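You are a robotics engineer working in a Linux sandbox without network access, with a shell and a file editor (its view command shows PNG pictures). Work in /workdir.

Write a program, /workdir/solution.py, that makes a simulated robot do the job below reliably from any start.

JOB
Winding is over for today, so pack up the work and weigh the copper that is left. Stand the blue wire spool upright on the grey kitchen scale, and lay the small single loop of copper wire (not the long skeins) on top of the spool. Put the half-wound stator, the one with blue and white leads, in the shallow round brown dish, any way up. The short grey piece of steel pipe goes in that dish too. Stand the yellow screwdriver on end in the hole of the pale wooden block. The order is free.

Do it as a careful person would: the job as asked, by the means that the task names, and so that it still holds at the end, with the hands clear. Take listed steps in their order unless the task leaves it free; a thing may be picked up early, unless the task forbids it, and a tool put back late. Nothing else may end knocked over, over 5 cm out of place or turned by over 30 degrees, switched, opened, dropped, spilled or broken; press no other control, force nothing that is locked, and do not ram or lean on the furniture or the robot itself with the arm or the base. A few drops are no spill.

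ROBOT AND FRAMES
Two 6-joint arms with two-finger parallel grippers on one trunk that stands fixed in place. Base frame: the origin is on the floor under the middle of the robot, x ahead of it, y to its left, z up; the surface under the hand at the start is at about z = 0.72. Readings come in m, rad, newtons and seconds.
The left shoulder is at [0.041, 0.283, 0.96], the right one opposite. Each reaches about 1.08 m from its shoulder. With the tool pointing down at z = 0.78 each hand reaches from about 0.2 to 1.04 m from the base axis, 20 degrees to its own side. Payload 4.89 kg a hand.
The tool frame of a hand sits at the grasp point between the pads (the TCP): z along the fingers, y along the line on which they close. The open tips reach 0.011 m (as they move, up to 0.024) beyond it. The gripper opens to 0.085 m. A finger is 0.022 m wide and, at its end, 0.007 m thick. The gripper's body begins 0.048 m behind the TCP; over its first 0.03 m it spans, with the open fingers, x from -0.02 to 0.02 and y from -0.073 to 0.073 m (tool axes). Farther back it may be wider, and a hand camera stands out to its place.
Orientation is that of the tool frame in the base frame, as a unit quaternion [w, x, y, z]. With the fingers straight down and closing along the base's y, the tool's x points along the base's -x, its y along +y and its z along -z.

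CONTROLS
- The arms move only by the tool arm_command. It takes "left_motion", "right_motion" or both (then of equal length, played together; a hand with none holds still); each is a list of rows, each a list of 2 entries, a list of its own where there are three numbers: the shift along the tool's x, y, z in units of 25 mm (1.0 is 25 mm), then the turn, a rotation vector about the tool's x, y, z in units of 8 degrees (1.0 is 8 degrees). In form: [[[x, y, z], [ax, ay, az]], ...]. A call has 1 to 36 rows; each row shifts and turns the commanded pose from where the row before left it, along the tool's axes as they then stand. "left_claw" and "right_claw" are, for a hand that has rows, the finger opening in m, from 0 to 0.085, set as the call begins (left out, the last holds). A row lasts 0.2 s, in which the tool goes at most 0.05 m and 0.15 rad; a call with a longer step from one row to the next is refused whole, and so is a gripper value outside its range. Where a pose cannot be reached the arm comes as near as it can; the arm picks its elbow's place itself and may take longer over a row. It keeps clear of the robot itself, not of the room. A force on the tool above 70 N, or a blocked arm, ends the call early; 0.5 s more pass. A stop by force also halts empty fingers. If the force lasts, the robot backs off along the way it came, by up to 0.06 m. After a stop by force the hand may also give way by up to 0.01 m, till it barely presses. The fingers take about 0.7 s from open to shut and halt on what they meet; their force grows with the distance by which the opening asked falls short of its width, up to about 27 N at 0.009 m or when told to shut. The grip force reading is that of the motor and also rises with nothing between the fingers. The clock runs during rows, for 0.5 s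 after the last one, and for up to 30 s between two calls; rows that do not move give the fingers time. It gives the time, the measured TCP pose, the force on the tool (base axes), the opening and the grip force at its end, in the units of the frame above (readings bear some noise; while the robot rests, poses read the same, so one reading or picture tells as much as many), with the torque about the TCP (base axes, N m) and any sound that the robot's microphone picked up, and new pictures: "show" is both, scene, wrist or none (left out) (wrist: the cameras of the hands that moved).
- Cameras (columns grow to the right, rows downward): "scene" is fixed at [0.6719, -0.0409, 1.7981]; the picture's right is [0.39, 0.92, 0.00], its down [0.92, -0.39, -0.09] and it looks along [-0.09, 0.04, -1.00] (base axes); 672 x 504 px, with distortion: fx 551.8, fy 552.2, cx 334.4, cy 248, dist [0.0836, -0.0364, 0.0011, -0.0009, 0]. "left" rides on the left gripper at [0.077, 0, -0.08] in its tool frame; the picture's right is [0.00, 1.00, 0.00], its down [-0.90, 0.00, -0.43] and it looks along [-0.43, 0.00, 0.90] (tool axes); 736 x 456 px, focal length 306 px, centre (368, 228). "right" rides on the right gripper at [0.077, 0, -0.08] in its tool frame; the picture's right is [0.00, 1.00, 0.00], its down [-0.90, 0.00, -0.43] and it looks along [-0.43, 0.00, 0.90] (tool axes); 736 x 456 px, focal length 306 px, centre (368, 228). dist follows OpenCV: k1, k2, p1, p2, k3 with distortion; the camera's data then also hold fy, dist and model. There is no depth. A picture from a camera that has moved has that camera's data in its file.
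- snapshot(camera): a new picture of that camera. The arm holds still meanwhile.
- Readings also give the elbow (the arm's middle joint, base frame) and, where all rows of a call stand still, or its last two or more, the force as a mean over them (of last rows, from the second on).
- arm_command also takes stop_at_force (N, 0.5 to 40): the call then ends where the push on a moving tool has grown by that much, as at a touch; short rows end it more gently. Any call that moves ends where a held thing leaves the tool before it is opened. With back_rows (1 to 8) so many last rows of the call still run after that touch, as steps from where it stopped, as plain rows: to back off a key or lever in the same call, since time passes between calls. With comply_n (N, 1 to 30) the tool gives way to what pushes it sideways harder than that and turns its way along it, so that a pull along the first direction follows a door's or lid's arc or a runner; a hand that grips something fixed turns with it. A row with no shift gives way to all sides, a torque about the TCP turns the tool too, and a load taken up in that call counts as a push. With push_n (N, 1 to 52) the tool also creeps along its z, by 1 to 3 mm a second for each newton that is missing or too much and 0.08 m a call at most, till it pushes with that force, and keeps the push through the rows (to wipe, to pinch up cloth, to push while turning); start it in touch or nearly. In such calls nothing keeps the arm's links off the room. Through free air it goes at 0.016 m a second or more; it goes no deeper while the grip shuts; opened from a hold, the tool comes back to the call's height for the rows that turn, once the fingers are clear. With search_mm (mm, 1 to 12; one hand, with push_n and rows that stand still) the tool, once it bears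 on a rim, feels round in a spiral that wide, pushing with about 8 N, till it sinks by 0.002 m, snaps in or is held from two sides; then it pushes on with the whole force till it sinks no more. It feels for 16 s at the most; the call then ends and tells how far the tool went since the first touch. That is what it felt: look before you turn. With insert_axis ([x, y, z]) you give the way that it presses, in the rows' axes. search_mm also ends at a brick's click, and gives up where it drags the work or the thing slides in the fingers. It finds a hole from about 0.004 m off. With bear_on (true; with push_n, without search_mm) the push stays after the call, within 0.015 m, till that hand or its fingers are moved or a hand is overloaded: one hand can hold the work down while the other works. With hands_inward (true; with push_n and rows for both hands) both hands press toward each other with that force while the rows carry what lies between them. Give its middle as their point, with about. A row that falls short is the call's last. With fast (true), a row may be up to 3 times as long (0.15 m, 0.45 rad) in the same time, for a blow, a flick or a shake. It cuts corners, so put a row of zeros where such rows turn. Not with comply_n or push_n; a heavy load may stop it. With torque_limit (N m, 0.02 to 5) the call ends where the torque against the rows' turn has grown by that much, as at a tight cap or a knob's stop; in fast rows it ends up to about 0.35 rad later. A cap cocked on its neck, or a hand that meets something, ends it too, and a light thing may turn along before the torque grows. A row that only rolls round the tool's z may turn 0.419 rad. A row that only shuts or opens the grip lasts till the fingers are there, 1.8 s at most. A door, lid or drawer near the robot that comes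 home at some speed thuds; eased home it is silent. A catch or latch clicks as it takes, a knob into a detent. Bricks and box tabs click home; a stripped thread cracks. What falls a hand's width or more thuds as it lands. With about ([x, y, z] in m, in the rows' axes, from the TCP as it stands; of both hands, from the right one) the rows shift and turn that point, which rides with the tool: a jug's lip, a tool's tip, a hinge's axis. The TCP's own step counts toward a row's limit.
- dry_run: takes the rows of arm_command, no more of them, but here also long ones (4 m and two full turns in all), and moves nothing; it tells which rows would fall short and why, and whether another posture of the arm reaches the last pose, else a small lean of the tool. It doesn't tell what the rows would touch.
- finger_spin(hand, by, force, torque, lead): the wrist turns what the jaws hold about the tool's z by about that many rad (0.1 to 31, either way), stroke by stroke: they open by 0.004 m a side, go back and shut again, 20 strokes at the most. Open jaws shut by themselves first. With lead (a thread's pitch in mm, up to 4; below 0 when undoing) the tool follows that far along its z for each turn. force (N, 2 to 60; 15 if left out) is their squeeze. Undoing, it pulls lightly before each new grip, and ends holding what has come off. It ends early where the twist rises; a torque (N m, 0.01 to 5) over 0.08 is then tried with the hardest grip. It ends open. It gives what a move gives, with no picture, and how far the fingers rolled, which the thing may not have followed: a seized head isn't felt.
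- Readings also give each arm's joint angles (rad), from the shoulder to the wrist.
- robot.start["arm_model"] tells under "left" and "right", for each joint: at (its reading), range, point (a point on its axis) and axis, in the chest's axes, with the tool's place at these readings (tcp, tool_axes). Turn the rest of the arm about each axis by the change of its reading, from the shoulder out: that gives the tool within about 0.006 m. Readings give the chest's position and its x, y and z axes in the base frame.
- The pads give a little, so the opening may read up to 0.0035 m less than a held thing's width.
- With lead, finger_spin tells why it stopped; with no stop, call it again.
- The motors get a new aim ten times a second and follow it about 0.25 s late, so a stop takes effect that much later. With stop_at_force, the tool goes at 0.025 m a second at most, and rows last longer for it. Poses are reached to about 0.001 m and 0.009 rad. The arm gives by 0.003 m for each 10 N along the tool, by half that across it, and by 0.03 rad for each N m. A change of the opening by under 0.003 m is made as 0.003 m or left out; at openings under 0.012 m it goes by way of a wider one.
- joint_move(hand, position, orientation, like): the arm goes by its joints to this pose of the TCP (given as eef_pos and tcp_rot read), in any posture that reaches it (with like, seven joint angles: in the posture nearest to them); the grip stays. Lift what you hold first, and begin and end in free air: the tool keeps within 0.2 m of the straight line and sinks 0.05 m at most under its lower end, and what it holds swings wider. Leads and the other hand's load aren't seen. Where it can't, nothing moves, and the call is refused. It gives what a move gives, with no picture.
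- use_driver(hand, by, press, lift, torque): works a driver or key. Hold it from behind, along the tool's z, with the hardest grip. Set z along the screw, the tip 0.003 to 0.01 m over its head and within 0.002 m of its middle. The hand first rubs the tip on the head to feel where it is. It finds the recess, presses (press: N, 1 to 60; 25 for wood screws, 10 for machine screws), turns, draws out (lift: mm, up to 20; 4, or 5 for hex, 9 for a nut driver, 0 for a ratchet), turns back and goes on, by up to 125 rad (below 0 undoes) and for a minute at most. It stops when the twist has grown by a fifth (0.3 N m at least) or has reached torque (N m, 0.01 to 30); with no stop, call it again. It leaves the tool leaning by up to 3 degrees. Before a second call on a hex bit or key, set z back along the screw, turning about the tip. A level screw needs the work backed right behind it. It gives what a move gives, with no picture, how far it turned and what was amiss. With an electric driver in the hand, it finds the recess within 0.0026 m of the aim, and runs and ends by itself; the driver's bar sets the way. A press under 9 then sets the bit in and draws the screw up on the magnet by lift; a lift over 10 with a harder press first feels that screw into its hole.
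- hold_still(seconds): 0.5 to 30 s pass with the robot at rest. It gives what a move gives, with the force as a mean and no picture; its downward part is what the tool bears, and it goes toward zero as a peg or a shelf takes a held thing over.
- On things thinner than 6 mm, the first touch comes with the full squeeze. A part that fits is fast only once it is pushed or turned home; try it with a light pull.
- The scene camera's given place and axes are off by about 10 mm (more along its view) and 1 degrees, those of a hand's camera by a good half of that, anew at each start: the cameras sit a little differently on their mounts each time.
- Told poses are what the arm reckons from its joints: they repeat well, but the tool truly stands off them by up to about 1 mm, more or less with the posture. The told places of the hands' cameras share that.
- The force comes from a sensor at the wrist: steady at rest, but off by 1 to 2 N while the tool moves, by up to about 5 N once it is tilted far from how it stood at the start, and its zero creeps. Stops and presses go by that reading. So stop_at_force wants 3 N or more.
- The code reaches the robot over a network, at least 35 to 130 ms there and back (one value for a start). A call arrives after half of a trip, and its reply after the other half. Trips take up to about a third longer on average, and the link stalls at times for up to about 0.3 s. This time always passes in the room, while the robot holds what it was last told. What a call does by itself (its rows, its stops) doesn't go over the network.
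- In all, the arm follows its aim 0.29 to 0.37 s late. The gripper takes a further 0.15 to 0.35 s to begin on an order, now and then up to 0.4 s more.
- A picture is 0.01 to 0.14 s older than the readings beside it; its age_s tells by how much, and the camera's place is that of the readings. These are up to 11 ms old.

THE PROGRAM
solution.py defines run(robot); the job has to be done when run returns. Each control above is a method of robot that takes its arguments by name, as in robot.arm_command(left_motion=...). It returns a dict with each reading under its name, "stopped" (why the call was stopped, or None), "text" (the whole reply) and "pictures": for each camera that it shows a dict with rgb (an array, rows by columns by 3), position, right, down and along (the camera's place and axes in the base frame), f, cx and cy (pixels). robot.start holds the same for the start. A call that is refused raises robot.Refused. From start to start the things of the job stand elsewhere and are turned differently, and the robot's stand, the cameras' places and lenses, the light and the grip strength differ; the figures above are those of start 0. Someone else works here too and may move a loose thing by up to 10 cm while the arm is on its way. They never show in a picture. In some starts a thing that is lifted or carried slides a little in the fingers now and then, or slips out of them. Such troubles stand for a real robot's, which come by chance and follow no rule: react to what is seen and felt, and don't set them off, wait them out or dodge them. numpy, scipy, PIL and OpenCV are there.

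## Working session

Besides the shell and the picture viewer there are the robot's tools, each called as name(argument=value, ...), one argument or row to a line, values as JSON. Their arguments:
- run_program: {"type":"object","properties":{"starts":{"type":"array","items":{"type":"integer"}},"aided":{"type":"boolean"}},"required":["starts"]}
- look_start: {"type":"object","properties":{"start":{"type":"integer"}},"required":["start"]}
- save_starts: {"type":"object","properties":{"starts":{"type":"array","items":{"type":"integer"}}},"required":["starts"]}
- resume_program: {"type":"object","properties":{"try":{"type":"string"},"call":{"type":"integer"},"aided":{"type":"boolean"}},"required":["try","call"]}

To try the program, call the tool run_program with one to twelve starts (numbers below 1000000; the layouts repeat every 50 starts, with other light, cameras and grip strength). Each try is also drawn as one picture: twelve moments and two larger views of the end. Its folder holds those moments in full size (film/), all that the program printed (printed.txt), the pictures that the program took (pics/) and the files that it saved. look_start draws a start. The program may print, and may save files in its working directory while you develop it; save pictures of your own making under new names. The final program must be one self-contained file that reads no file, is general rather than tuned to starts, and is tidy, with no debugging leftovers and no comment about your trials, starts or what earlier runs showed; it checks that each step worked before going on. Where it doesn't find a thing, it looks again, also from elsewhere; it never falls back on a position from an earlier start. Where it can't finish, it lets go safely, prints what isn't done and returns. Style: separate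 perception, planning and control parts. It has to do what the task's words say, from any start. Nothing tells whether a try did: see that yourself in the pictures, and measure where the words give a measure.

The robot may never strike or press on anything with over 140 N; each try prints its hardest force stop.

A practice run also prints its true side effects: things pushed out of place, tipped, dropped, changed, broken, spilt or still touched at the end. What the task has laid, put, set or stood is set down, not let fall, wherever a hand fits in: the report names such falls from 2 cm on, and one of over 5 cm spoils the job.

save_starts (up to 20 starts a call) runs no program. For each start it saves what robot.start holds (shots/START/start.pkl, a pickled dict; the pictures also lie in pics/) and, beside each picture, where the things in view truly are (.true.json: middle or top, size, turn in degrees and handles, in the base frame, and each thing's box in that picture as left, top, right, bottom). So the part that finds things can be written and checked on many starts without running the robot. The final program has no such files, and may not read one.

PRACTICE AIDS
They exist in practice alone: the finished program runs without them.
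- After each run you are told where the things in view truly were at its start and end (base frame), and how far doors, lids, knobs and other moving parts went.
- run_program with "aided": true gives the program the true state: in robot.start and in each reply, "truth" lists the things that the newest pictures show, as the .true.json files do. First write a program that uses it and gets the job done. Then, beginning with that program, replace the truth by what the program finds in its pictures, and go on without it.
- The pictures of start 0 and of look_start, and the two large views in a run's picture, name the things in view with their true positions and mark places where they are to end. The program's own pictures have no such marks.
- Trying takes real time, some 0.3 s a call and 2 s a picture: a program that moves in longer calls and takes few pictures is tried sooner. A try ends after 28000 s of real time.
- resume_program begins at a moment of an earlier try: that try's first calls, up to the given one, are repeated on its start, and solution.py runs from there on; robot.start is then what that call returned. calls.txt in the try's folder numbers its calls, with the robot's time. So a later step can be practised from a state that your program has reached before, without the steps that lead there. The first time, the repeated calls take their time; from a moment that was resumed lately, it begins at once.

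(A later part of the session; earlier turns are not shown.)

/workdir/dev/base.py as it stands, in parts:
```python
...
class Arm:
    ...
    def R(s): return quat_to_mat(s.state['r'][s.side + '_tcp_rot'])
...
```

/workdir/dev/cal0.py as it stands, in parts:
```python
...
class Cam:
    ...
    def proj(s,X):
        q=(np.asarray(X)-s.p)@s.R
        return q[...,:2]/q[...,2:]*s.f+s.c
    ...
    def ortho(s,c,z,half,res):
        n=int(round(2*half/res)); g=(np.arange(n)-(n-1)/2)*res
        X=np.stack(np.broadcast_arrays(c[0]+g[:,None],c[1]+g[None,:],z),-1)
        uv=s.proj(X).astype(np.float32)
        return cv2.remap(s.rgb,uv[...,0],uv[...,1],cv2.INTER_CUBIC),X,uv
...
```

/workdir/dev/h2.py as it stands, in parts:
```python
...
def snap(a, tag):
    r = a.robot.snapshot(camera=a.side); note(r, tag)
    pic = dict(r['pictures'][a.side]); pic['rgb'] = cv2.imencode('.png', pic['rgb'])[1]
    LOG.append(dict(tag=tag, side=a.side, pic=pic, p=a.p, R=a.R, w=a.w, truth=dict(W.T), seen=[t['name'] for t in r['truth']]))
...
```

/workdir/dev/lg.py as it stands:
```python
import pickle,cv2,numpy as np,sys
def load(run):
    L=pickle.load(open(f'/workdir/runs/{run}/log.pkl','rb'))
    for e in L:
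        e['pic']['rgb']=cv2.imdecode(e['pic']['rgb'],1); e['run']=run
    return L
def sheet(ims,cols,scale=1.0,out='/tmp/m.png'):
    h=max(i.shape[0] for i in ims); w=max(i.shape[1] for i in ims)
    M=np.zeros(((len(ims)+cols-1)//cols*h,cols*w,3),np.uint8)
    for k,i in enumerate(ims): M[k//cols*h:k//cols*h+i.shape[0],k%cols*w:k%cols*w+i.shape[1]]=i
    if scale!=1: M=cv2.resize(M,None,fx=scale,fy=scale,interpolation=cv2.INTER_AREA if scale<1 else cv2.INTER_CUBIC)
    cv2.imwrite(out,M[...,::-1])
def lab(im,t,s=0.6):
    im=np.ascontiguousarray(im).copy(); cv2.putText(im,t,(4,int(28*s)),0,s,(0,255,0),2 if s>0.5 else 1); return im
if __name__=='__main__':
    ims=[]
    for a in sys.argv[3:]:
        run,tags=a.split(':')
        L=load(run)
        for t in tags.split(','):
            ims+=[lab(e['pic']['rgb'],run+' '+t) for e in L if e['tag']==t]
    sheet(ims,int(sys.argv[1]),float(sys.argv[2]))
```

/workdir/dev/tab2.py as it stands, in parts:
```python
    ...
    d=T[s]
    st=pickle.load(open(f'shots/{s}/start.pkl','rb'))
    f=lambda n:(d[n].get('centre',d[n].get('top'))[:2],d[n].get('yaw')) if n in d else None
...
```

run_program(
  starts=[8,5,14,15],
  aided=true,
)

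```text
start 8: the program ran to its end; ended at 59 s after 37 calls; force stops 0; side effects: spool blue is still touched; picture: runs/018_start8/film.png
truly, at the start (base frame, m): pipe drift middle [0.842, -0.069, 0.729], turned -9.0 degrees; ceiling fan cover middle [0.378, 0.001, 0.74], turned -86.0 degrees; blue wire spool middle [0.704, 0.25, 0.766], turned -107.0 degrees; kitchen scale pan top [0.43, 0.268, 0.738], turned 0.0 degrees; small copper coil middle [0.714, 0.116, 0.723]; half-wound stator middle [0.82, 0.082, 0.778], turned -91.0 degrees; taped screwdriver middle [0.706, -0.018, 0.729], turned 21.0 degrees; pale winding stand bore top [0.45, -0.18, 0.744], turned -90.0 degrees; pliers middle [0.775, -0.086, 0.73], turned 38.0 degrees; pliers handle middle [0.756, -0.071, 0.73], turned to -0.0 degrees (shut 0.0, open 32.0); kitchen scale middle [0.43, 0.25, 0.729], turned 0.0 degrees; pale winding stand middle [0.45, -0.18, 0.742], turned -90.0 degrees; thin copper skein middle [0.835, -0.174, 0.728]; thick copper skein middle [0.834, -0.156, 0.724]; kitchen scale tare button middle [0.485, 0.164, 0.739], slid to -0.0 (shut 0.0, open 0.002); thick copper skein middle [0.852, -0.181, 0.725]
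truly, at the end (base frame, m): pipe drift middle [0.842, -0.069, 0.729], turned -9.0 degrees; ceiling fan cover middle [0.378, 0.001, 0.74], turned -86.0 degrees; blue wire spool middle [0.684, 0.266, 0.808], turned -107.0 degrees; kitchen scale pan top [0.43, 0.268, 0.738], turned 0.0 degrees; small copper coil middle [0.714, 0.117, 0.723]; half-wound stator middle [0.82, 0.082, 0.778], turned -91.0 degrees; taped screwdriver middle [0.706, -0.018, 0.729], turned 21.0 degrees; pale winding stand bore top [0.45, -0.18, 0.744], turned -90.0 degrees; stator lead middle [0.831, 0.114, 0.81]; stator lead middle [0.837, 0.119, 0.808]; stator lead middle [0.827, 0.087, 0.825]; stator bearing middle [0.908, 0.184, 0.773], turned to 0.0 degrees (shut 0.0, open 360.0); lined stator middle [0.909, 0.183, 0.776], turned -81.0 degrees; kitchen scale tare button middle [0.485, 0.164, 0.739], slid to -0.0 (shut 0.0, open 0.002); woven sack middle [0.757, 0.057, 0.721], its own corners [[0.538, 0.347, 0.721], [0.558, -0.231, 0.722], [0.982, -0.248, 0.721], [0.995, 0.366, 0.721]], 100% lying open; kitchen scale middle [0.43, 0.25, 0.729], turned 0.0 degrees
truly, parts that move: pliers handle turns from 0 (shut) to 32 (open) degrees: -0 at the start, -0 to -0 on the way, -0 at the end; kitchen scale tare button slides from 0 (shut) to 2 (open) mm: -0 at the start, -0 to -0 on the way, -0 at the end; stator bearing turns from 0 (shut) to 360 (open) degrees: 0 at the start, 0 to 0 on the way, 0 at the end
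0.5 0.6,-1.7,-0.1 w54; 1.4 0.2,-0.8,-0.1 w54; 2.4 0.1,-0.2,0.2 w54; 4.6 0.4,-0.3,-0.4 w54; 42 0.3,-0.2,0.1 w54; probe 0.3,0.1,-0.2 w54;

start 5: the program ran to its end; ended at 60 s after 37 calls; force stops 0; side effects: spool blue is still touched; picture: runs/018_start5/film.png
truly, at the start (base frame, m): pipe drift middle [0.892, -0.169, 0.729], turned -9.0 degrees; ceiling fan cover middle [0.411, -0.092, 0.74], turned 91.0 degrees; blue wire spool middle [0.757, 0.167, 0.766], turned 165.0 degrees; kitchen scale pan top [0.48, 0.168, 0.738], turned 0.0 degrees; small copper coil middle [0.764, 0.016, 0.723]; half-wound stator middle [0.87, -0.018, 0.778], turned -91.0 degrees; taped screwdriver middle [0.756, -0.118, 0.729], turned 21.0 degrees; pale winding stand bore top [0.5, -0.28, 0.744], turned -90.0 degrees; pale winding stand middle [0.5, -0.28, 0.742], turned -90.0 degrees; pliers handle middle [0.806, -0.171, 0.73], turned to -0.0 degrees (shut 0.0, open 32.0); kitchen scale tare button middle [0.535, 0.064, 0.739], slid to -0.0 (shut 0.0, open 0.002); pliers middle [0.825, -0.186, 0.73], turned 38.0 degrees; kitchen scale middle [0.48, 0.15, 0.729], turned 0.0 degrees; stator lead middle [0.881, 0.014, 0.81]; stator lead middle [0.887, 0.019, 0.808]; stator lead middle [0.877, -0.013, 0.825]
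truly, at the end (base frame, m): pipe drift middle [0.892, -0.169, 0.729], turned -9.0 degrees; ceiling fan cover middle [0.411, -0.092, 0.74], turned 91.0 degrees; blue wire spool middle [0.737, 0.184, 0.808], turned 165.0 degrees; kitchen scale pan top [0.48, 0.168, 0.738], turned 0.0 degrees; small copper coil middle [0.764, 0.017, 0.723]; half-wound stator middle [0.87, -0.018, 0.778], turned -91.0 degrees; taped screwdriver middle [0.756, -0.118, 0.729], turned 21.0 degrees; pale winding stand bore top [0.5, -0.28, 0.744], turned -90.0 degrees; stator lead middle [0.881, 0.014, 0.81]; stator lead middle [0.887, 0.019, 0.808]; stator bearing middle [0.958, 0.084, 0.773], turned to 0.0 degrees (shut 0.0, open 360.0); stator lead middle [0.877, -0.013, 0.825]; lined stator middle [0.959, 0.083, 0.776], turned -81.0 degrees; kitchen scale tare button middle [0.535, 0.064, 0.739], slid to -0.0 (shut 0.0, open 0.002); kitchen scale middle [0.48, 0.15, 0.729], turned 0.0 degrees; pale winding stand middle [0.5, -0.28, 0.742], turned -90.0 degrees
truly, parts that move: pliers handle turns from 0 (shut) to 32 (open) degrees: -0 at the start, -0 to -0 on the way, -0 at the end; kitchen scale tare button slides from 0 (shut) to 2 (open) mm: -0 at the start, -0 to -0 on the way, -0 at the end; stator bearing turns from 0 (shut) to 360 (open) degrees: 0 at the start, 0 to 0 on the way, 0 at the end
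1.2 -0.1,-0.6,0.2 w54; 2.3 0.6,-1.1,-0.2 w54; 2.9 0.1,-1.3,-0.3 w54; 5.0 0.1,-1.2,-0.6 w54; 43 -0.1,-0.2,-0.6 w54; probe 0.5,-0.3,-0.2 w54;

start 14: the program ran to its end; ended at 62 s after 37 calls; force stops 0; side effects: spool blue is still touched; picture: runs/018_start14/film.png
truly, at the start (base frame, m): pipe drift middle [0.792, -0.119, 0.729], turned -9.0 degrees; ceiling fan cover middle [0.35, -0.02, 0.74], turned -90.0 degrees; blue wire spool middle [0.633, 0.24, 0.765], turned -101.0 degrees; kitchen scale pan top [0.38, 0.218, 0.738], turned 0.0 degrees; small copper coil middle [0.664, 0.066, 0.723]; half-wound stator middle [0.77, 0.032, 0.778], turned -91.0 degrees; taped screwdriver middle [0.656, -0.068, 0.729], turned 21.0 degrees; pale winding stand bore top [0.4, -0.23, 0.744], turned -90.0 degrees; thin copper skein middle [0.785, -0.224, 0.728]; thick copper skein middle [0.802, -0.231, 0.725]; thick copper skein middle [0.784, -0.206, 0.724]; thin copper skein middle [0.822, -0.232, 0.725]; pliers middle [0.725, -0.136, 0.73], turned 38.0 degrees; pin punch middle [0.792, -0.194, 0.725], turned -105.0 degrees; packing plate middle [0.831, -0.224, 0.723], turned -94.0 degrees; pliers handle middle [0.706, -0.121, 0.73], turned to -0.0 degrees (shut 0.0, open 32.0)
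truly, at the end (base frame, m): pipe drift middle [0.792, -0.119, 0.729], turned -9.0 degrees; ceiling fan cover middle [0.35, -0.02, 0.74], turned -90.0 degrees; blue wire spool middle [0.613, 0.257, 0.803], turned -98.0 degrees; kitchen scale pan top [0.38, 0.218, 0.738], turned 0.0 degrees; small copper coil middle [0.664, 0.066, 0.723]; half-wound stator middle [0.77, 0.032, 0.778], turned -91.0 degrees; taped screwdriver middle [0.656, -0.068, 0.729], turned 21.0 degrees; pale winding stand bore top [0.4, -0.23, 0.744], turned -90.0 degrees; kitchen scale tare button middle [0.435, 0.114, 0.739], slid to -0.0 (shut 0.0, open 0.002); kitchen scale middle [0.38, 0.2, 0.729], turned 0.0 degrees; stator lead middle [0.781, 0.064, 0.81]; stator lead middle [0.787, 0.069, 0.808]; stator bearing middle [0.858, 0.134, 0.773], turned to 0.0 degrees (shut 0.0, open 360.0); lined stator middle [0.859, 0.133, 0.776], turned -81.0 degrees; stator lead middle [0.777, 0.037, 0.825]; woven sack middle [0.707, 0.007, 0.721], its own corners [[0.489, 0.297, 0.721], [0.508, -0.281, 0.722], [0.932, -0.298, 0.721], [0.945, 0.316, 0.721]], 100% lying open
truly, parts that move: pliers handle turns from 0 (shut) to 32 (open) degrees: -0 at the start, -0 to -0 on the way, -0 at the end; stator bearing turns from 0 (shut) to 360 (open) degrees: 0 at the start, 0 to 0 on the way, 0 at the end; kitchen scale tare button slides from 0 (shut) to 2 (open) mm: -0 at the start, -0 to -0 on the way, -0 at the end
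0.6 -0.2,-0.5,0.7 w54; 1.9 -0.1,-1.0,-0.4 w54; 3.0 0.0,-0.5,-1.2 w54; 5.2 0.3,0.6,-0.1 w53; 42 0.1,0.3,-0.9 w53; probe 0.2,0.1,-0.5 w53;

start 15: the program ran to its end; ended at 61 s after 37 calls; force stops 0; side effects: spool blue is still touched; picture: runs/018_start15/film.png
truly, at the start (base frame, m): pipe drift middle [0.842, -0.069, 0.729], turned -9.0 degrees; ceiling fan cover middle [0.4, 0.03, 0.74], turned -90.0 degrees; blue wire spool middle [0.74, 0.281, 0.766], turned 102.0 degrees; kitchen scale pan top [0.43, 0.268, 0.738], turned 0.0 degrees; small copper coil middle [0.714, 0.117, 0.723]; half-wound stator middle [0.82, 0.082, 0.778], turned -91.0 degrees; taped screwdriver middle [0.706, -0.018, 0.729], turned 21.0 degrees; pale winding stand bore top [0.45, -0.18, 0.744], turned -90.0 degrees; pale winding stand middle [0.45, -0.18, 0.742], turned -90.0 degrees; pliers middle [0.775, -0.086, 0.73], turned 38.0 degrees; pliers handle middle [0.756, -0.071, 0.73], turned to -0.0 degrees (shut 0.0, open 32.0); thin copper skein middle [0.835, -0.174, 0.728]; thick copper skein middle [0.834, -0.156, 0.724]; thick copper skein middle [0.852, -0.181, 0.725]; pin punch middle [0.842, -0.144, 0.725], turned -105.0 degrees; thin copper skein middle [0.872, -0.182, 0.725]
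truly, at the end (base frame, m): pipe drift middle [0.842, -0.069, 0.729], turned -9.0 degrees; ceiling fan cover middle [0.4, 0.03, 0.74], turned -90.0 degrees; blue wire spool middle [0.721, 0.296, 0.808], turned 102.0 degrees; kitchen scale pan top [0.43, 0.268, 0.738], turned 0.0 degrees; small copper coil middle [0.714, 0.116, 0.723]; half-wound stator middle [0.82, 0.082, 0.778], turned -91.0 degrees; taped screwdriver middle [0.706, -0.018, 0.729], turned 21.0 degrees; pale winding stand bore top [0.45, -0.18, 0.744], turned -90.0 degrees; stator lead middle [0.837, 0.119, 0.808]; stator lead middle [0.831, 0.114, 0.81]; stator bearing middle [0.908, 0.184, 0.773], turned to 0.0 degrees (shut 0.0, open 360.0); lined stator middle [0.909, 0.183, 0.776], turned -81.0 degrees; stator lead middle [0.827, 0.087, 0.825]; pale winding stand middle [0.45, -0.18, 0.742], turned -90.0 degrees; woven sack middle [0.757, 0.057, 0.721], its own corners [[0.539, 0.348, 0.721], [0.558, -0.231, 0.722], [0.982, -0.248, 0.721], [0.995, 0.366, 0.721]], 100% lying open; kitchen scale tare button middle [0.485, 0.164, 0.739], slid to -0.0 (shut 0.0, open 0.002)
truly, parts that move: pliers handle turns from 0 (shut) to 32 (open) degrees: -0 at the start, -0 to -0 on the way, -0 at the end; stator bearing turns from 0 (shut) to 360 (open) degrees: 0 at the start, 0 to 0 on the way, 0 at the end; kitchen scale tare button slides from 0 (shut) to 2 (open) mm: -0 at the start, -0 to -0 on the way, -0 at the end
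0.3 -0.3,-0.4,0.7 w54; 1.4 -0.3,-0.4,-0.4 w54; 2.6 -0.2,-0.4,-0.3 w54; 4.7 -0.4,-0.5,-0.5 w54; 42 0.0,0.3,-0.6 w54; probe 0.1,0.3,-0.3 w54;
```

```bash
cd /workdir
python3 dev/lg.py 3 0.7 006_start4:survey0,survey1,survey2,survey3,survey4
```

```text
(no output)
```

View /tmp/m.png

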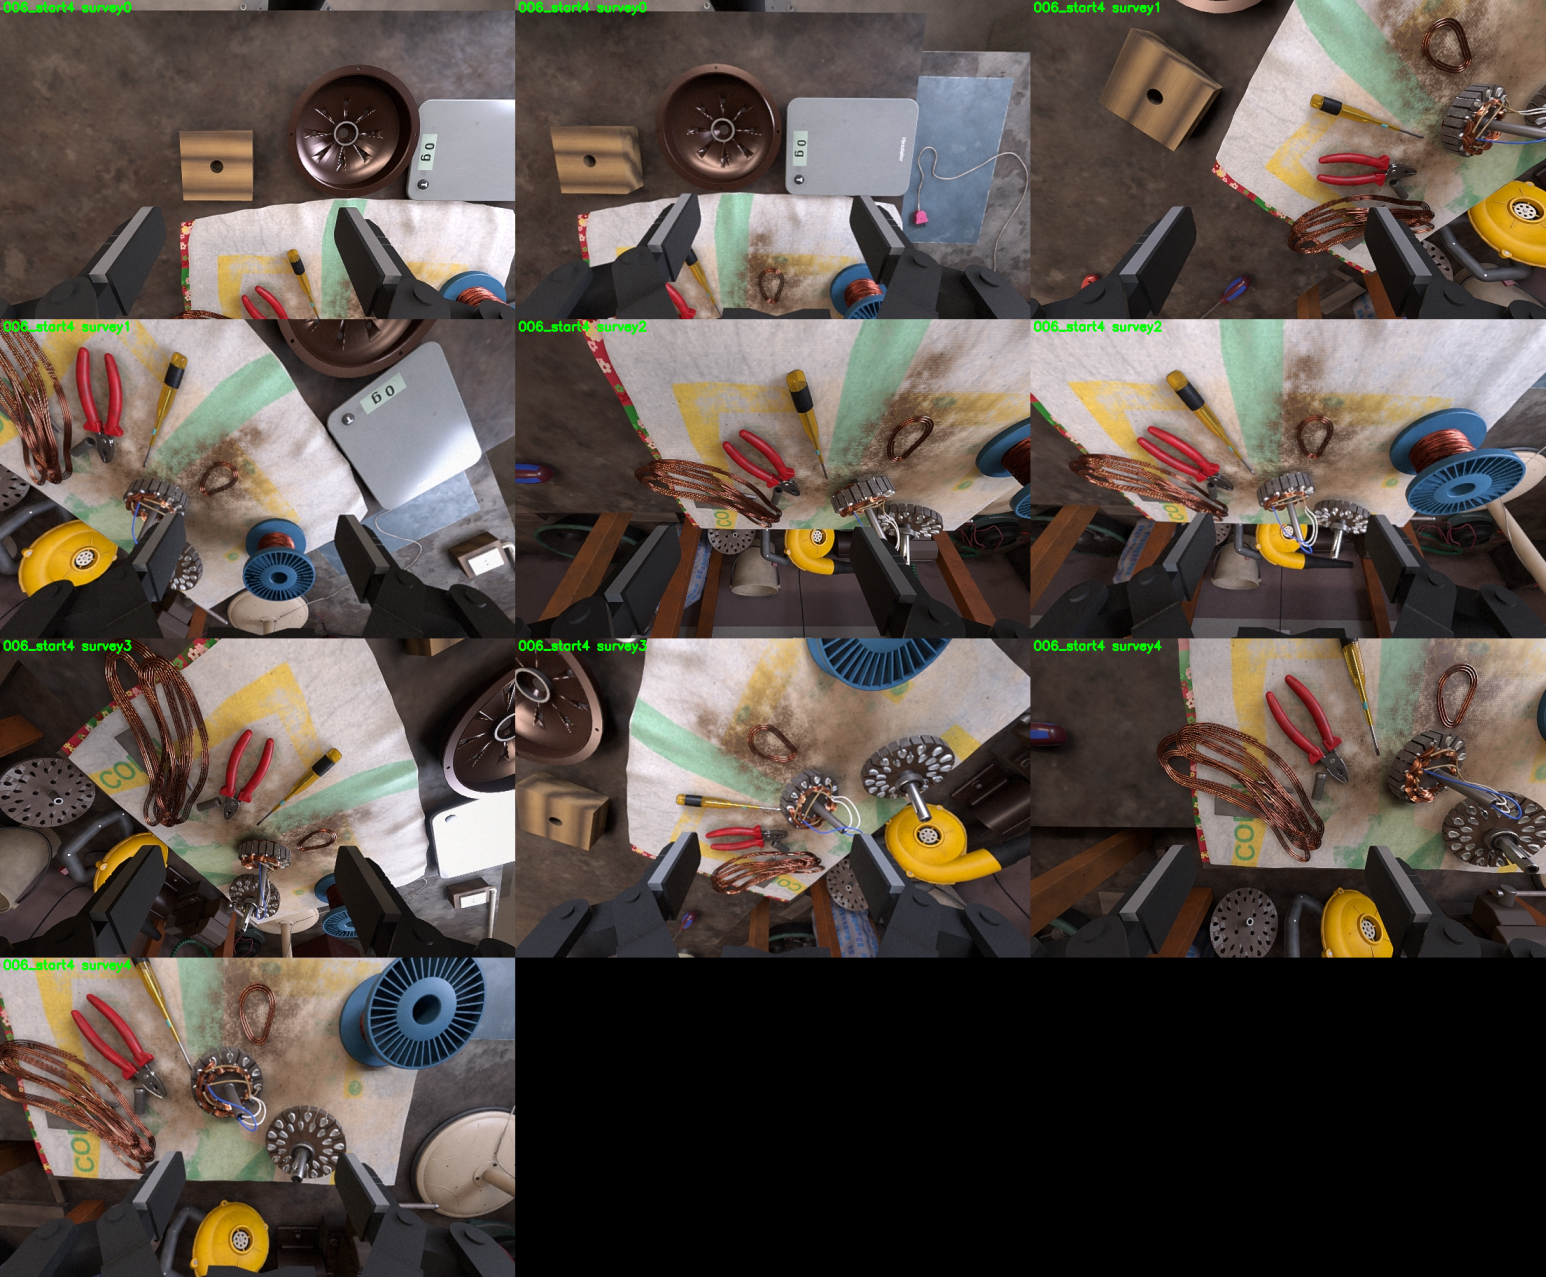

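```bash
cd /workdir; cat > dev/v1.py <<'E'
import sys; sys.path.insert(0,'dev')
from lg import *; from cal0 import Cam
ims=[]
for tagset,name,z,half in [(('pipe_a','pipe_b'),'pipe drift',0.731,0.06),(('co_a','co_b'),'small copper coil',0.724,0.06)]:
  for tag in tagset:
    for r in ['006_start1','006_start4','006_start17']:
        e=[e for e in load(r) if e['tag']==tag]
        if not e: ims.append(np.zeros((400,400,3),np.uint8)); continue
        e=e[0]; c=Cam(e['pic']); o=c.ortho(e['truth'][name]['centre'],z,half,0.0003)[0]; ims.append(lab(o,r[9:]+tag,0.5))
sheet(ims,3,0.9)
E
python3 dev/v1.py
```

```text
(no output)
```

View /tmp/m.png

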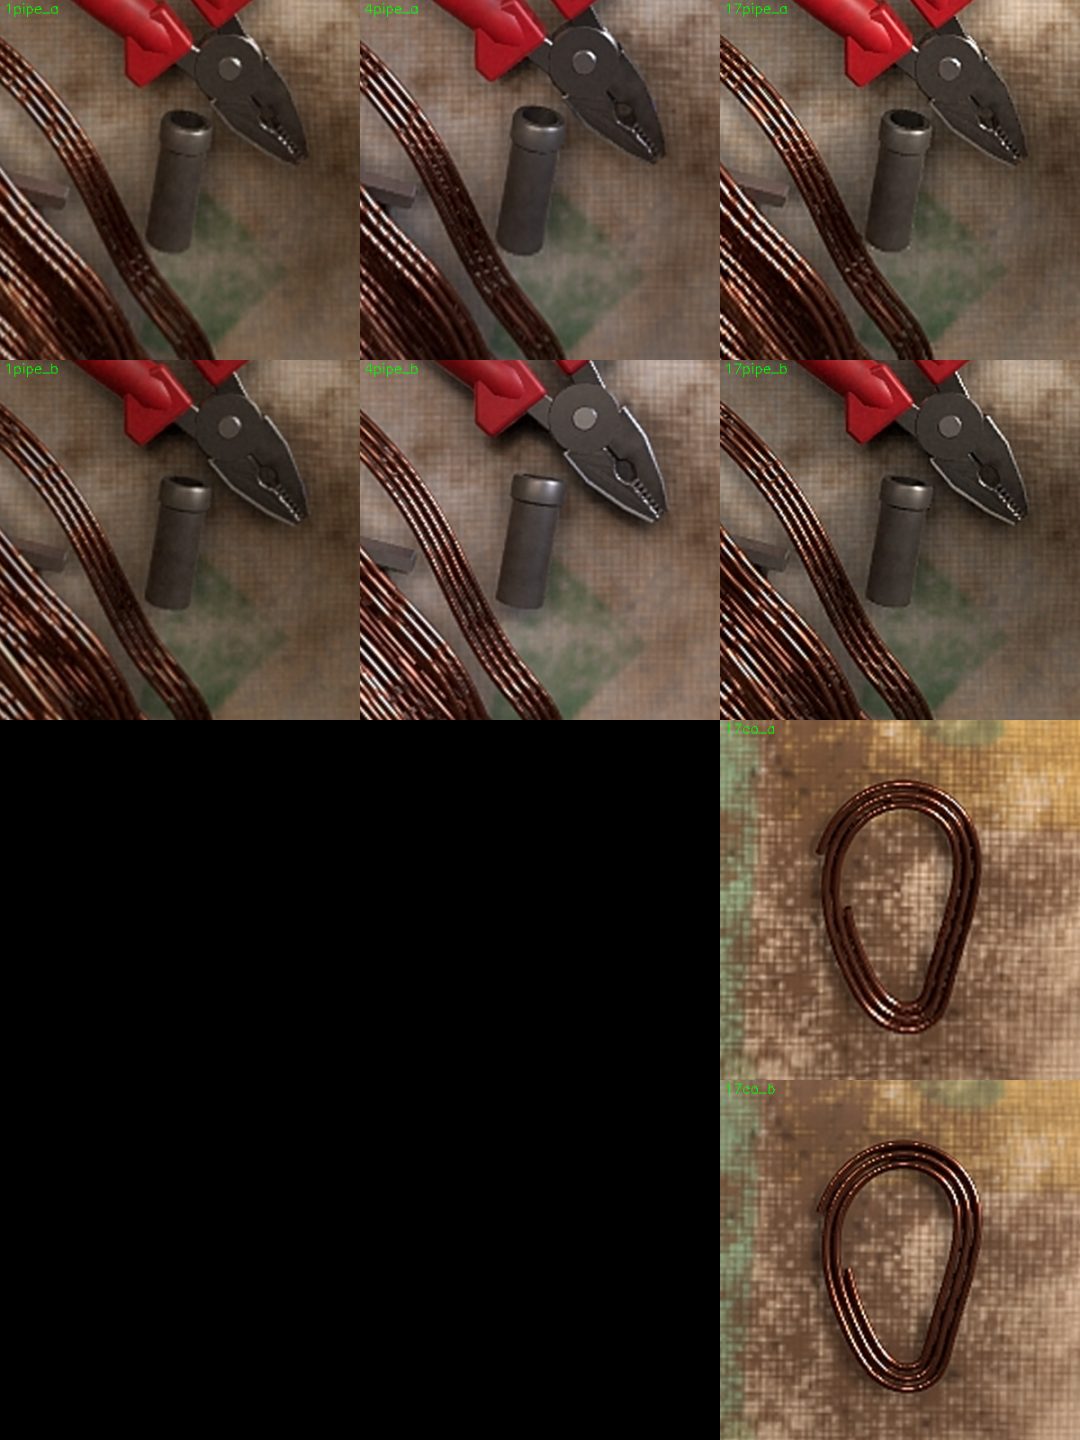

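```bash
cd /workdir; cat > dev/v2.py <<'E'
import sys; sys.path.insert(0,'dev')
from lg import *; from cal0 import Cam
ims=[]
for r in ['006_start1','006_start17']:
    L=load(r)
    for tag in ('st_a','st_b','st_c','st_pre'):
        e=[e for e in L if e['tag']==tag][0]; c=Cam(e['pic']); u,v=c.proj(np.array(e['truth']['half-wound stator']['centre'])+[0,0,0.01])
        o=cv2.getRectSubPix(e['pic']['rgb'],(260,260),(u,v)); ims.append(lab(cv2.resize(o,None,fx=1.5,fy=1.5,interpolation=cv2.INTER_CUBIC),r[9:]+tag,0.5))
    for tag in ('st_at','st_lift','st_over','st_done'):
        e=[e for e in L if e['tag']==tag][0]; ims.append(lab(cv2.resize(e['pic']['rgb'][:,140:596],(390,390),interpolation=cv2.INTER_AREA),r[9:]+tag,0.5))
sheet(ims[:12],4,1)
E
python3 dev/v2.py
```

```text
(no output)
```

View /tmp/m.png

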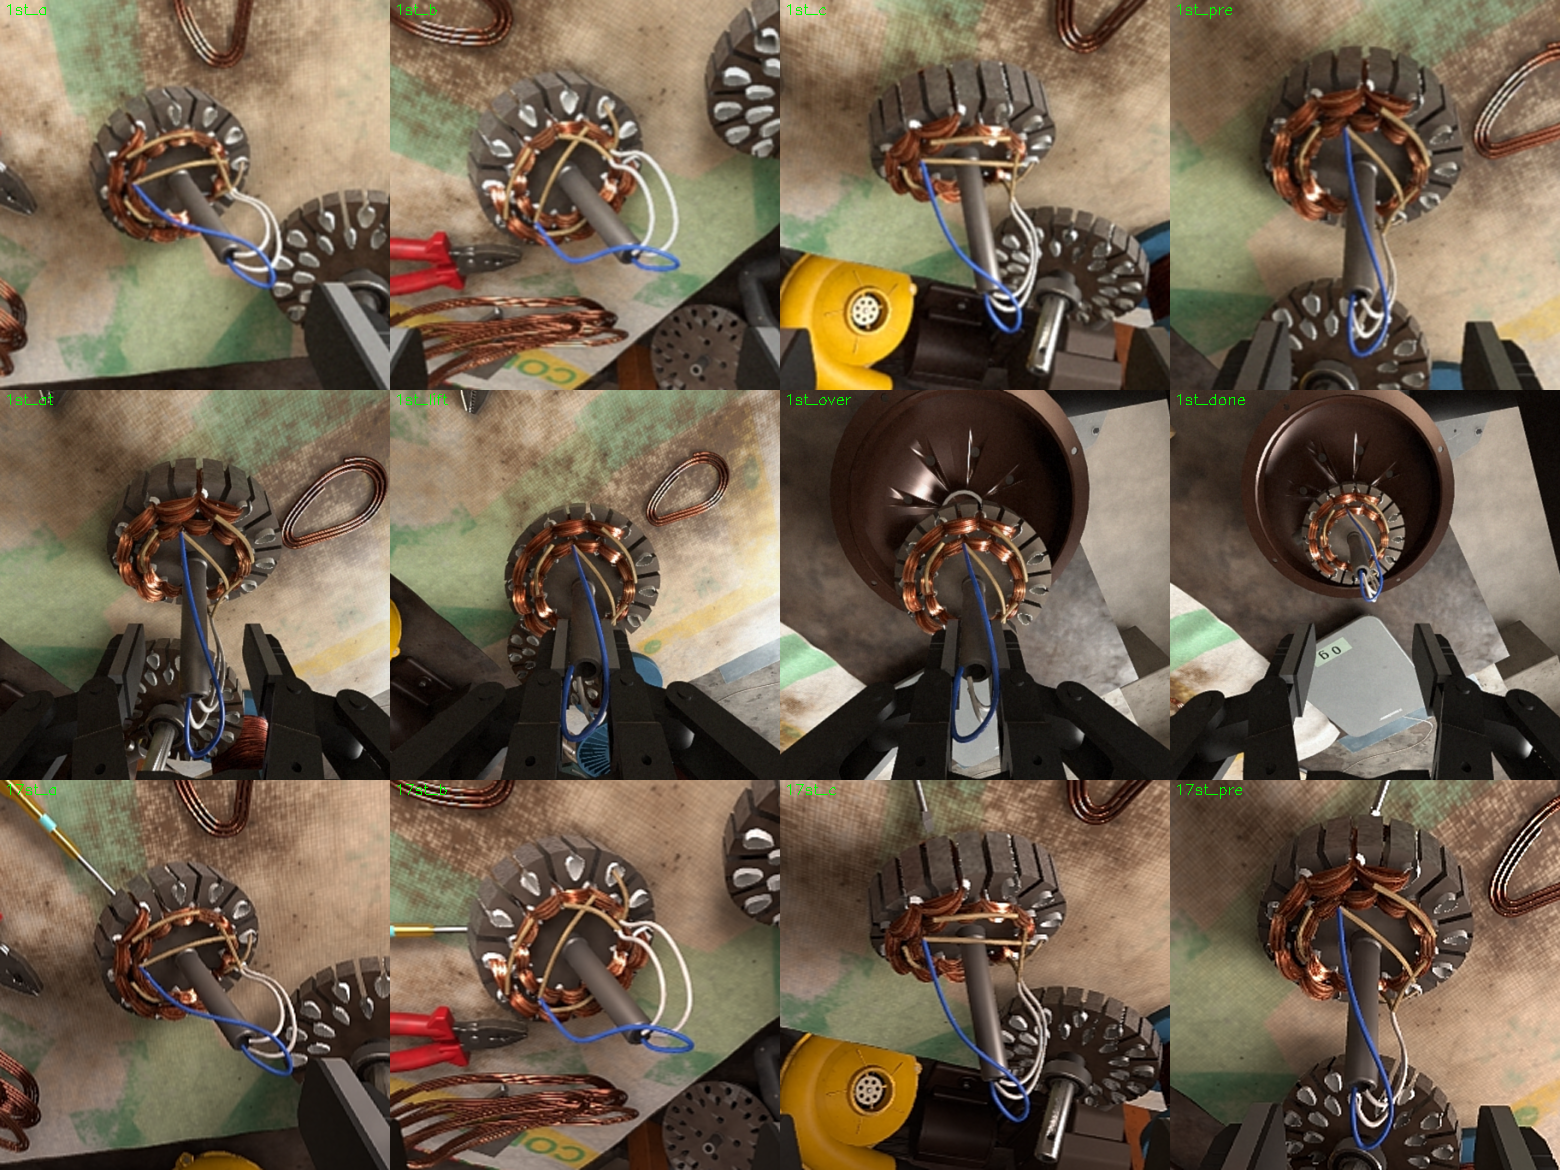

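```bash
cd /workdir; cat > dev/v3.py <<'E'
import sys,pickle,json; sys.path.insert(0,'dev')
from lg import *; from cal0 import Cam
np.set_printoptions(precision=2,suppress=True,linewidth=200)
def ch(rgb):
    l=np.log(rgb.astype(float)+6); return np.stack([l[...,0]-l[...,1],l[...,1]-l[...,2],l.mean(-1)],-1)
out=[]
for s in range(30):
    st=pickle.load(open(f'shots/{s}/start.pkl','rb'))
    tr={t['name']:t for t in json.load(open(f'shots/{s}/pics/000_scene.true.json'))} if s==0 and False else None
    row=[]
    for cam in ('left','right'):
        c=ch(st['pictures'][cam]['rgb'][:270]).reshape(-1,3)
        m=(c[:,2]>np.percentile(c[:,2],85))&(c[:,2]<5.5)&(np.hypot(c[:,0],c[:,1])<0.2)
        row+=list(np.median(c[m],0))
    out.append(row)
out=np.array(out); print(out.min(0),out.max(0),out.std(0),sep='\n')
def samp(e,P):
    c=Cam(e['pic']); uv=c.proj(P); ok=(uv[:,0]>0)&(uv[:,0]<735)&(uv[:,1]>0)&(uv[:,1]<280); uv=uv[ok].round().astype(int)
    v=ch(e['pic']['rgb'][uv[:,1],uv[:,0]]); return np.r_[np.median(v,0),np.subtract(*np.percentile(v,[84,16],0))[:2]/2] if ok.sum()>5 else np.full(5,np.nan)
rng=np.random.default_rng(0)
def ring(c,z,a,b):
    t=rng.uniform(0,6.28,300); r=rng.uniform(a,b,300); return np.c_[c[0]+r*np.cos(t),c[1]+r*np.sin(t),np.full(300,z)]
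for n,z,a,b,tags in [('blue wire spool',0.81,0.02,0.028,'sp_a sp_b survey4'),('blue wire spool',0.81,0.035,0.055,'sp_a sp_b survey4'),('ceiling fan cover',0.74,0.04,0.085,'survey0'),('kitchen scale pan',0.738,0,0.06,'survey0 survey1'),('pale winding stand',0.765,0.02,0.045,'survey0 survey1'),('pipe drift',0.731,0,0.004,'pipe_a pipe_b')]:
    v=np.array([samp(e,ring(e['truth'][n].get('centre',e['truth'][n].get('top')),z,a,b)) for r in ['006_start1','006_start4','006_start5','006_start17'] for e in load(r) if e['tag'] in tags.split()])
    print(n,np.nanmin(v,0),np.nanmax(v,0))
E
python3 dev/v3.py
cat > dev/v4.py <<'E'
import sys; sys.path.insert(0,'dev')
from lg import *; from cal0 import Cam
ims=[]
for r in ['006_start1','006_start17']:
    L=load(r)
    for tag in ('sd_b',):
        e=[e for e in L if e['tag']==tag][0]; c=Cam(e['pic']); t=e['truth']['taped screwdriver']
        o=c.ortho(t['centre'],0.729,0.11,0.0002)[0]; M=cv2.getRotationMatrix2D((550,550),90-t['yaw'],1)
        ims.append(cv2.warpAffine(o,M,(1100,1100))[450:650])
L=load('006_start4'); 
row=[cv2.resize([e for e in L if e['tag']==t][0]['pic']['rgb'],(550,341),interpolation=cv2.INTER_AREA) for t in ('sd_lift','sd_obs','sp_over','pipe_done')]
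L=load('006_start17'); row+=[cv2.resize([e for e in L if e['tag']==t][0]['pic']['rgb'],(550,341),interpolation=cv2.INTER_AREA) for t in ('co_over','co_done')]
cv2.imwrite('/tmp/m.png',np.vstack(ims+[np.hstack(row[i:i+2]) for i in (0,2,4)])[...,::-1])
E
python3 dev/v4.py
```

```text
[-0.01 -0.02  5.15   nan   nan   nan]
[0.11 0.09 5.47  nan  nan  nan]
[0.03 0.03 0.07  nan  nan  nan]
blue wire spool [-0.54 -0.33  4.25  0.02  0.01] [-0.33 -0.19  4.83  0.1   0.04]
blue wire spool [-0.54 -0.36  3.23  0.13  0.05] [-0.26 -0.2   4.15  0.24  0.16]
ceiling fan cover [0.35 0.13 3.51 0.11 0.08] [0.5  0.26 3.85 0.18 0.14]
kitchen scale pan [-0.02 -0.08  4.99  0.    0.  ] [0.04 0.04 5.39 0.01 0.01]
pale winding stand [0.25 0.29 4.64 0.01 0.05] [0.3  0.41 4.88 0.02 0.06]
pipe drift [0.08 0.   3.76 0.02 0.02] [0.21 0.24 4.28 0.04 0.05]
numpy/_core/fromnumeric.py:3860: RuntimeWarning: Mean of empty slice.
  return _methods._mean(a, axis=axis, dtype=dtype,
numpy/_core/_methods.py:136: RuntimeWarning: invalid value encountered in divide
  ret = um.true_divide(
```

View /tmp/m.png

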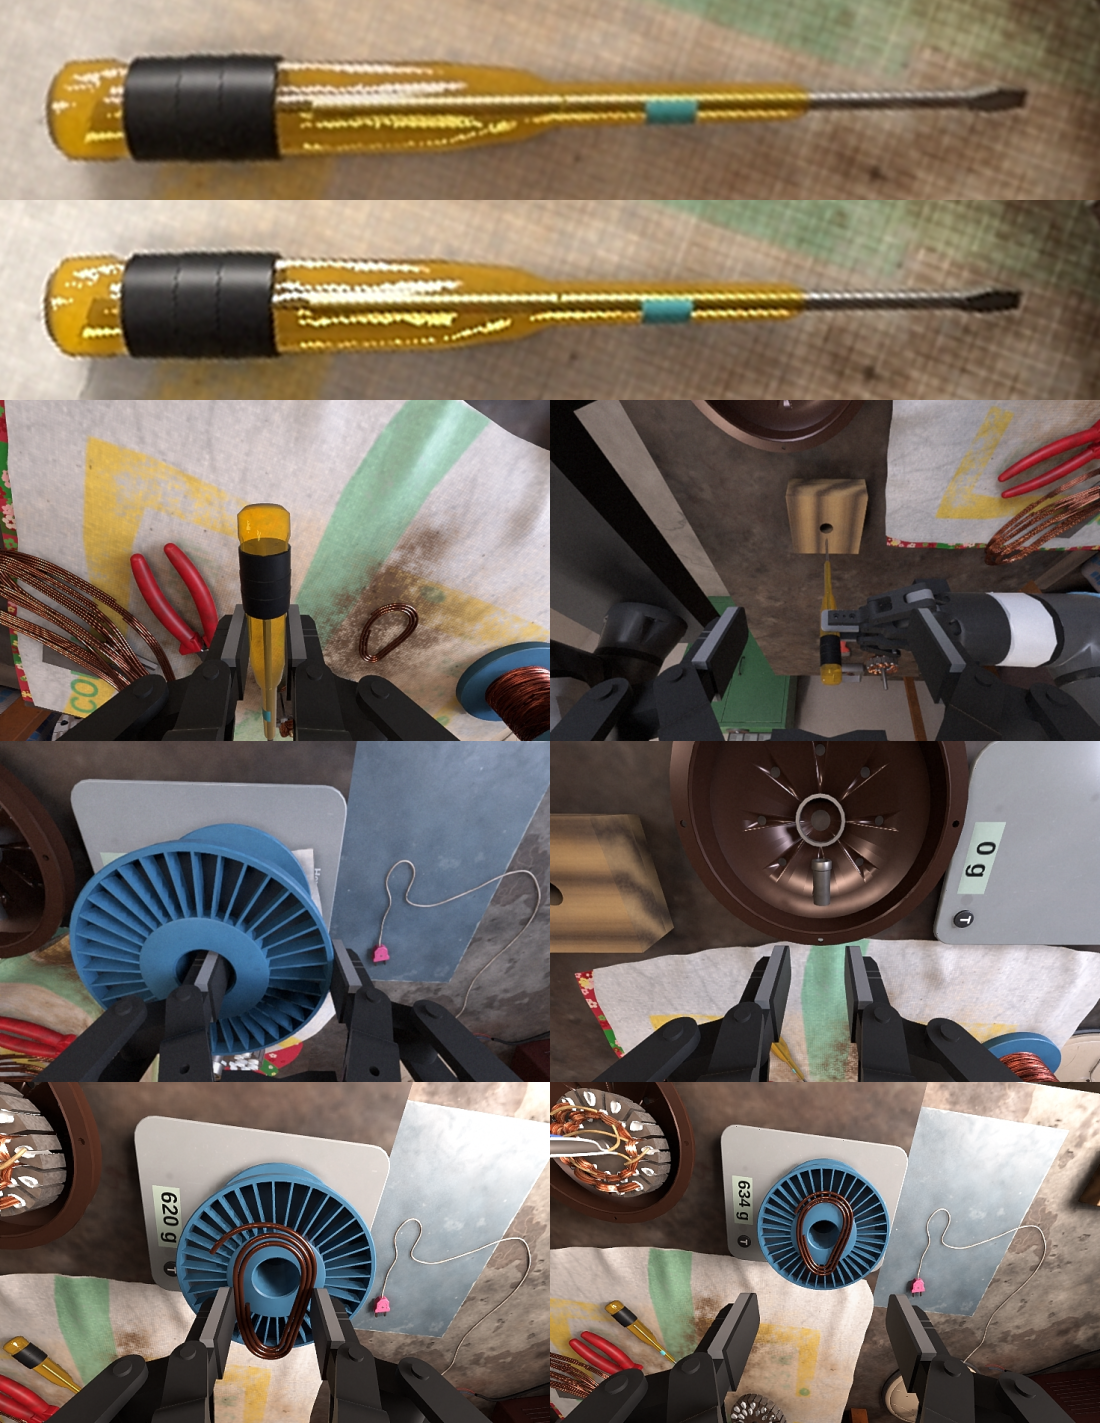

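```bash
mkdir -p /workdir/src; cd /workdir; cat > src/a_geometry.py <<'E'
"""Pack up the winding work: spool and wire loop onto the scale, stator and pipe
into the dish, screwdriver into the block.

The file has four parts: geometry, perception, control and planning.
All lengths are in metres and all angles in degrees.
"""
import itertools
from dataclasses import dataclass

import cv2
import numpy as np
from scipy.optimize import least_squares
from scipy.spatial.transform import Rotation

# ======================================================================
# Geometry
# ======================================================================

X, Y, UP = np.eye(3)


def unit(vector):
    vector = np.asarray(vector, float)
    return vector / np.maximum(np.linalg.norm(vector, axis=-1, keepdims=True), 1e-9)


def turn(axis, angle):
    return Rotation.from_rotvec(unit(axis) * np.radians(angle)).as_matrix()


def heading(angle):
    """The level direction at this angle from the base's x."""
    return turn(UP, angle) @ X


def bearing(vector):
    return float(np.degrees(np.arctan2(vector[1], vector[0])))


def wrap(angle, period=360.0):
    return (angle + period / 2) % period - period / 2


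def angle_between(a, b):
    return float(np.degrees(np.arccos(np.clip(unit(a) @ unit(b), -1, 1))))


def level_distance(a, b):
    return float(np.hypot(a[0] - b[0], a[1] - b[1]))


def at_height(point, height):
    return np.array([point[0], point[1], height])


def downward(yaw=0.0, lean=0.0):
    """Tool axes with the fingers down, leaning toward the heading `yaw`."""
    return turn(UP, yaw) @ turn(Y, -lean) @ np.diag([-1.0, 1.0, -1.0])


def tool_axes(fingers, closing):
    """Tool axes that close exactly along `closing` and point nearest to `fingers`."""
    y = unit(closing)
    z = unit(fingers - y * (y @ fingers))
    return np.stack([np.cross(y, z), y, z], axis=1)


def crosswise(axis):
    """Two unit vectors square to each axis and to each other."""
    first = unit(np.cross(axis, [0.6, -0.8, 0.03]))
    return first, np.cross(axis, first)


def cylinder(start, end, radius):
    """Points whose convex hull is a cylinder."""
    first, second = crosswise(unit(np.subtract(end, start)))
    angles = np.linspace(0, 2 * np.pi, 16, endpoint=False)[:, None]
    rim = radius * (np.cos(angles) * first + np.sin(angles) * second)
    return np.vstack([start + rim, end + rim])

E
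cat > src/b_views.py <<'E'

# ======================================================================
# Perception
# ======================================================================

CAMERA_IN_TOOL = np.array([0.077, 0.0, -0.08])
NOMINAL_TABLE = 0.72


class View:
    """A picture of a hand camera, with the convex bodies that block its sight."""

    def __init__(self, side, picture, blockers):
        self.side, self.rgb, self.blockers = side, picture["rgb"], blockers
        self.told_position = np.asarray(picture["position"], float)
        axes = np.stack([picture["right"], picture["down"], picture["along"]], axis=1)
        self.told_axes = Rotation.from_matrix(axes).as_matrix()
        self.focal = picture["f"]
        self.centre = np.array([picture["cx"], picture["cy"]]) - 0.5
        self.mount(np.zeros(6))

    def mount(self, error):
        """Place the camera, given its mount's turn and shift in its own axes."""
        self.axes = self.told_axes @ Rotation.from_rotvec(error[:3]).as_matrix()
        self.position = self.told_position + self.told_axes @ error[3:]

    def project(self, points):
        local = (points - self.position) @ self.axes
        return local[..., :2] / np.maximum(local[..., 2:], 0.005) * self.focal + self.centre

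    def on_plane(self, pixels, height):
        flat = (pixels - self.centre) / self.focal
        rays = np.concatenate([flat, np.ones_like(flat[..., :1])], axis=-1) @ self.axes.T
        return self.position + rays * (height - self.position[2]) / rays[..., 2:]

    def clear(self, margin=4):
        """1 where the picture shows the scene, 0 where a blocker or the border is."""
        mask = np.zeros(self.rgb.shape[:2], np.float32)
        mask[2:-2, 2:-2] = 1
        for body in self.blockers:
            outline = cv2.convexHull(self.project(body).astype(np.int32))
            cv2.fillConvexPoly(mask, outline, 0)
            cv2.polylines(mask, [outline], True, 0, 2 * margin)
        return mask


def sample(image, pixels):
    pixels = np.clip(pixels, -10, 2000).astype(np.float32)
    return cv2.remap(image, pixels[..., 0], pixels[..., 1], cv2.INTER_LINEAR)


def level_grid(centre, half, height, step):
    """Points of a level square; rows run along x and columns along y."""
    offsets = np.arange(-round(half / step), round(half / step) + 1) * step
    return np.stack(np.broadcast_arrays(centre[0] + offsets[:, None], centre[1] + offsets, height), axis=-1)


# ---------------------------------------------------------------- calibration

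def surface_marks(view):
    """Pixels and descriptors of the marks that a view shows on the table top."""
    step = 0.0008
    grid = level_grid(view.on_plane(view.centre - [0, 60], NOMINAL_TABLE), 0.26, NOMINAL_TABLE, step)
    pixels = view.project(grid)
    grey = sample(cv2.cvtColor(view.rgb, cv2.COLOR_RGB2GRAY), pixels)
    mask = cv2.erode((sample(view.clear(25), pixels) > 0.99).astype(np.uint8), np.ones((15, 15), np.uint8))
    marks, descriptors = cv2.SIFT_create(2500, contrastThreshold=0.01).detectAndCompute(grey, mask)
    if len(marks) < 2:
        return None
    places = grid[0, 0] + step * np.array([[mark.pt[1], mark.pt[0], 0] for mark in marks])
    return places, view.project(places), descriptors


def calibrate(views):
    """Each camera's mount error and the height of the table top, from marks seen twice."""
    marked = [(view, marks) for view in views if (marks := surface_marks(view))]
    pairs = []
    for (a, (at_a, in_a, like_a)), (b, (at_b, in_b, like_b)) in itertools.combinations(marked, 2):
        good = [(best.queryIdx, best.trainIdx) for best, second in cv2.BFMatcher().knnMatch(like_a, like_b, k=2)
                if best.distance < 0.7 * second.distance
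                and np.linalg.norm(at_a[best.queryIdx] - at_b[best.trainIdx]) < 0.04]
        if len(good) > 5:
            first, second = np.array(good[::len(good) // 150 + 1]).T
            pairs.append((a, in_a[first], b, in_b[second]))
    spread = np.array(([0.01] * 3 + [0.006] * 3) * 2 + [0.002])

    def misfit(values):
        for view in views:
            view.mount(values[:6] if view.side == "left" else values[6:12])
        height = NOMINAL_TABLE + values[12]
        gaps = [(a.on_plane(in_a, height) - b.on_plane(in_b, height))[:, :2].ravel() / 0.0003
                for a, in_a, b, in_b in pairs]
        return np.concatenate(gaps + [values / spread])

    values = np.zeros(13)
    for tolerance in (10, 3, 1):
        values = least_squares(misfit, values, loss="cauchy", f_scale=tolerance, x_scale=spread, max_nfev=40).x
    misfit(values)
    return {"left": values[:6], "right": values[6:12]}, NOMINAL_TABLE + values[12]

E
cat > dev/t0.py <<'E'
import sys,time; sys.path.insert(0,'dev')
from lg import *
exec(''.join(open('src/'+f).read() for f in ['a_geometry.py','b_views.py']))
np.set_printoptions(precision=2,suppress=True,linewidth=200)
def fingers(p,R,w):
    out=[]
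    for s in (-1,1):
        pad=[(x,s*(w/2+y),z) for x in (-.012,.012) for y in (-.001,.013) for z in (-.02,0.025-0.014*(w/.085)**2)]
        link=[(x,s*y,z) for x in (-.02,.02) for y,z in ((w/2,-.02),(w/2+.022,-.012),(w/2+.04,-.04),(0.0,-.06),(.075,-.06))]
        out+=[p+np.array(b)@R.T for b in (pad,link)]
    return out
def view(e): return View(e['side'],e['pic'],fingers(e['p'],e['R'],e['w']))
if __name__=='__main__':
  cal={}
  for r in ['006_start1','006_start4','006_start5','006_start17']:
    L=load(r); t=time.time(); V=[view(e) for e in L if e['tag'].startswith('survey')]
    m,z=calibrate(V); cal[r]=(m,z); print(r,m['left']*1e3,m['right']*1e3,round(z,4),round(time.time()-t,1))
  pickle.dump(cal,open('/tmp/cal.pkl','wb'))
  ims=[]
  for e in L:
    if e['tag'] in ('survey2','pipe_lift','sp_pre','co_lift','st_pre'):
        v=view(e); v.mount(m[v.side]); k=v.clear(); im=e['pic']['rgb'].copy(); im[...,1]=np.where(k<.5,np.minimum(255,im[...,1].astype(int)+70),im[...,1]); ims.append(im[200:])
  sheet(ims,2,0.9)
E
python3 dev/t0.py
```

```text
006_start1 [ 6.82 13.85 -5.75 -0.26 -1.98 -7.98] [ 1.93 -0.46  5.08  0.05 -1.5   1.97] 0.7199 2.5
006_start4 [-3.58 -3.15 -9.18 -1.4   3.35 -5.02] [ 5.07 -2.75 -2.21  4.03 -0.1   9.93] 0.7214 2.5
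006_start5 [  1.19   0.09 -13.26  -5.11  -2.27 -11.83] [-4.5  13.48 -1.28 -8.34  2.1  -8.85] 0.7213 2.7
006_start17 [-0.35  2.96 -9.75  0.61 -1.18  2.97] [-0.34  0.34  0.68  1.34  0.68 -2.61] 0.7224 2.3
```

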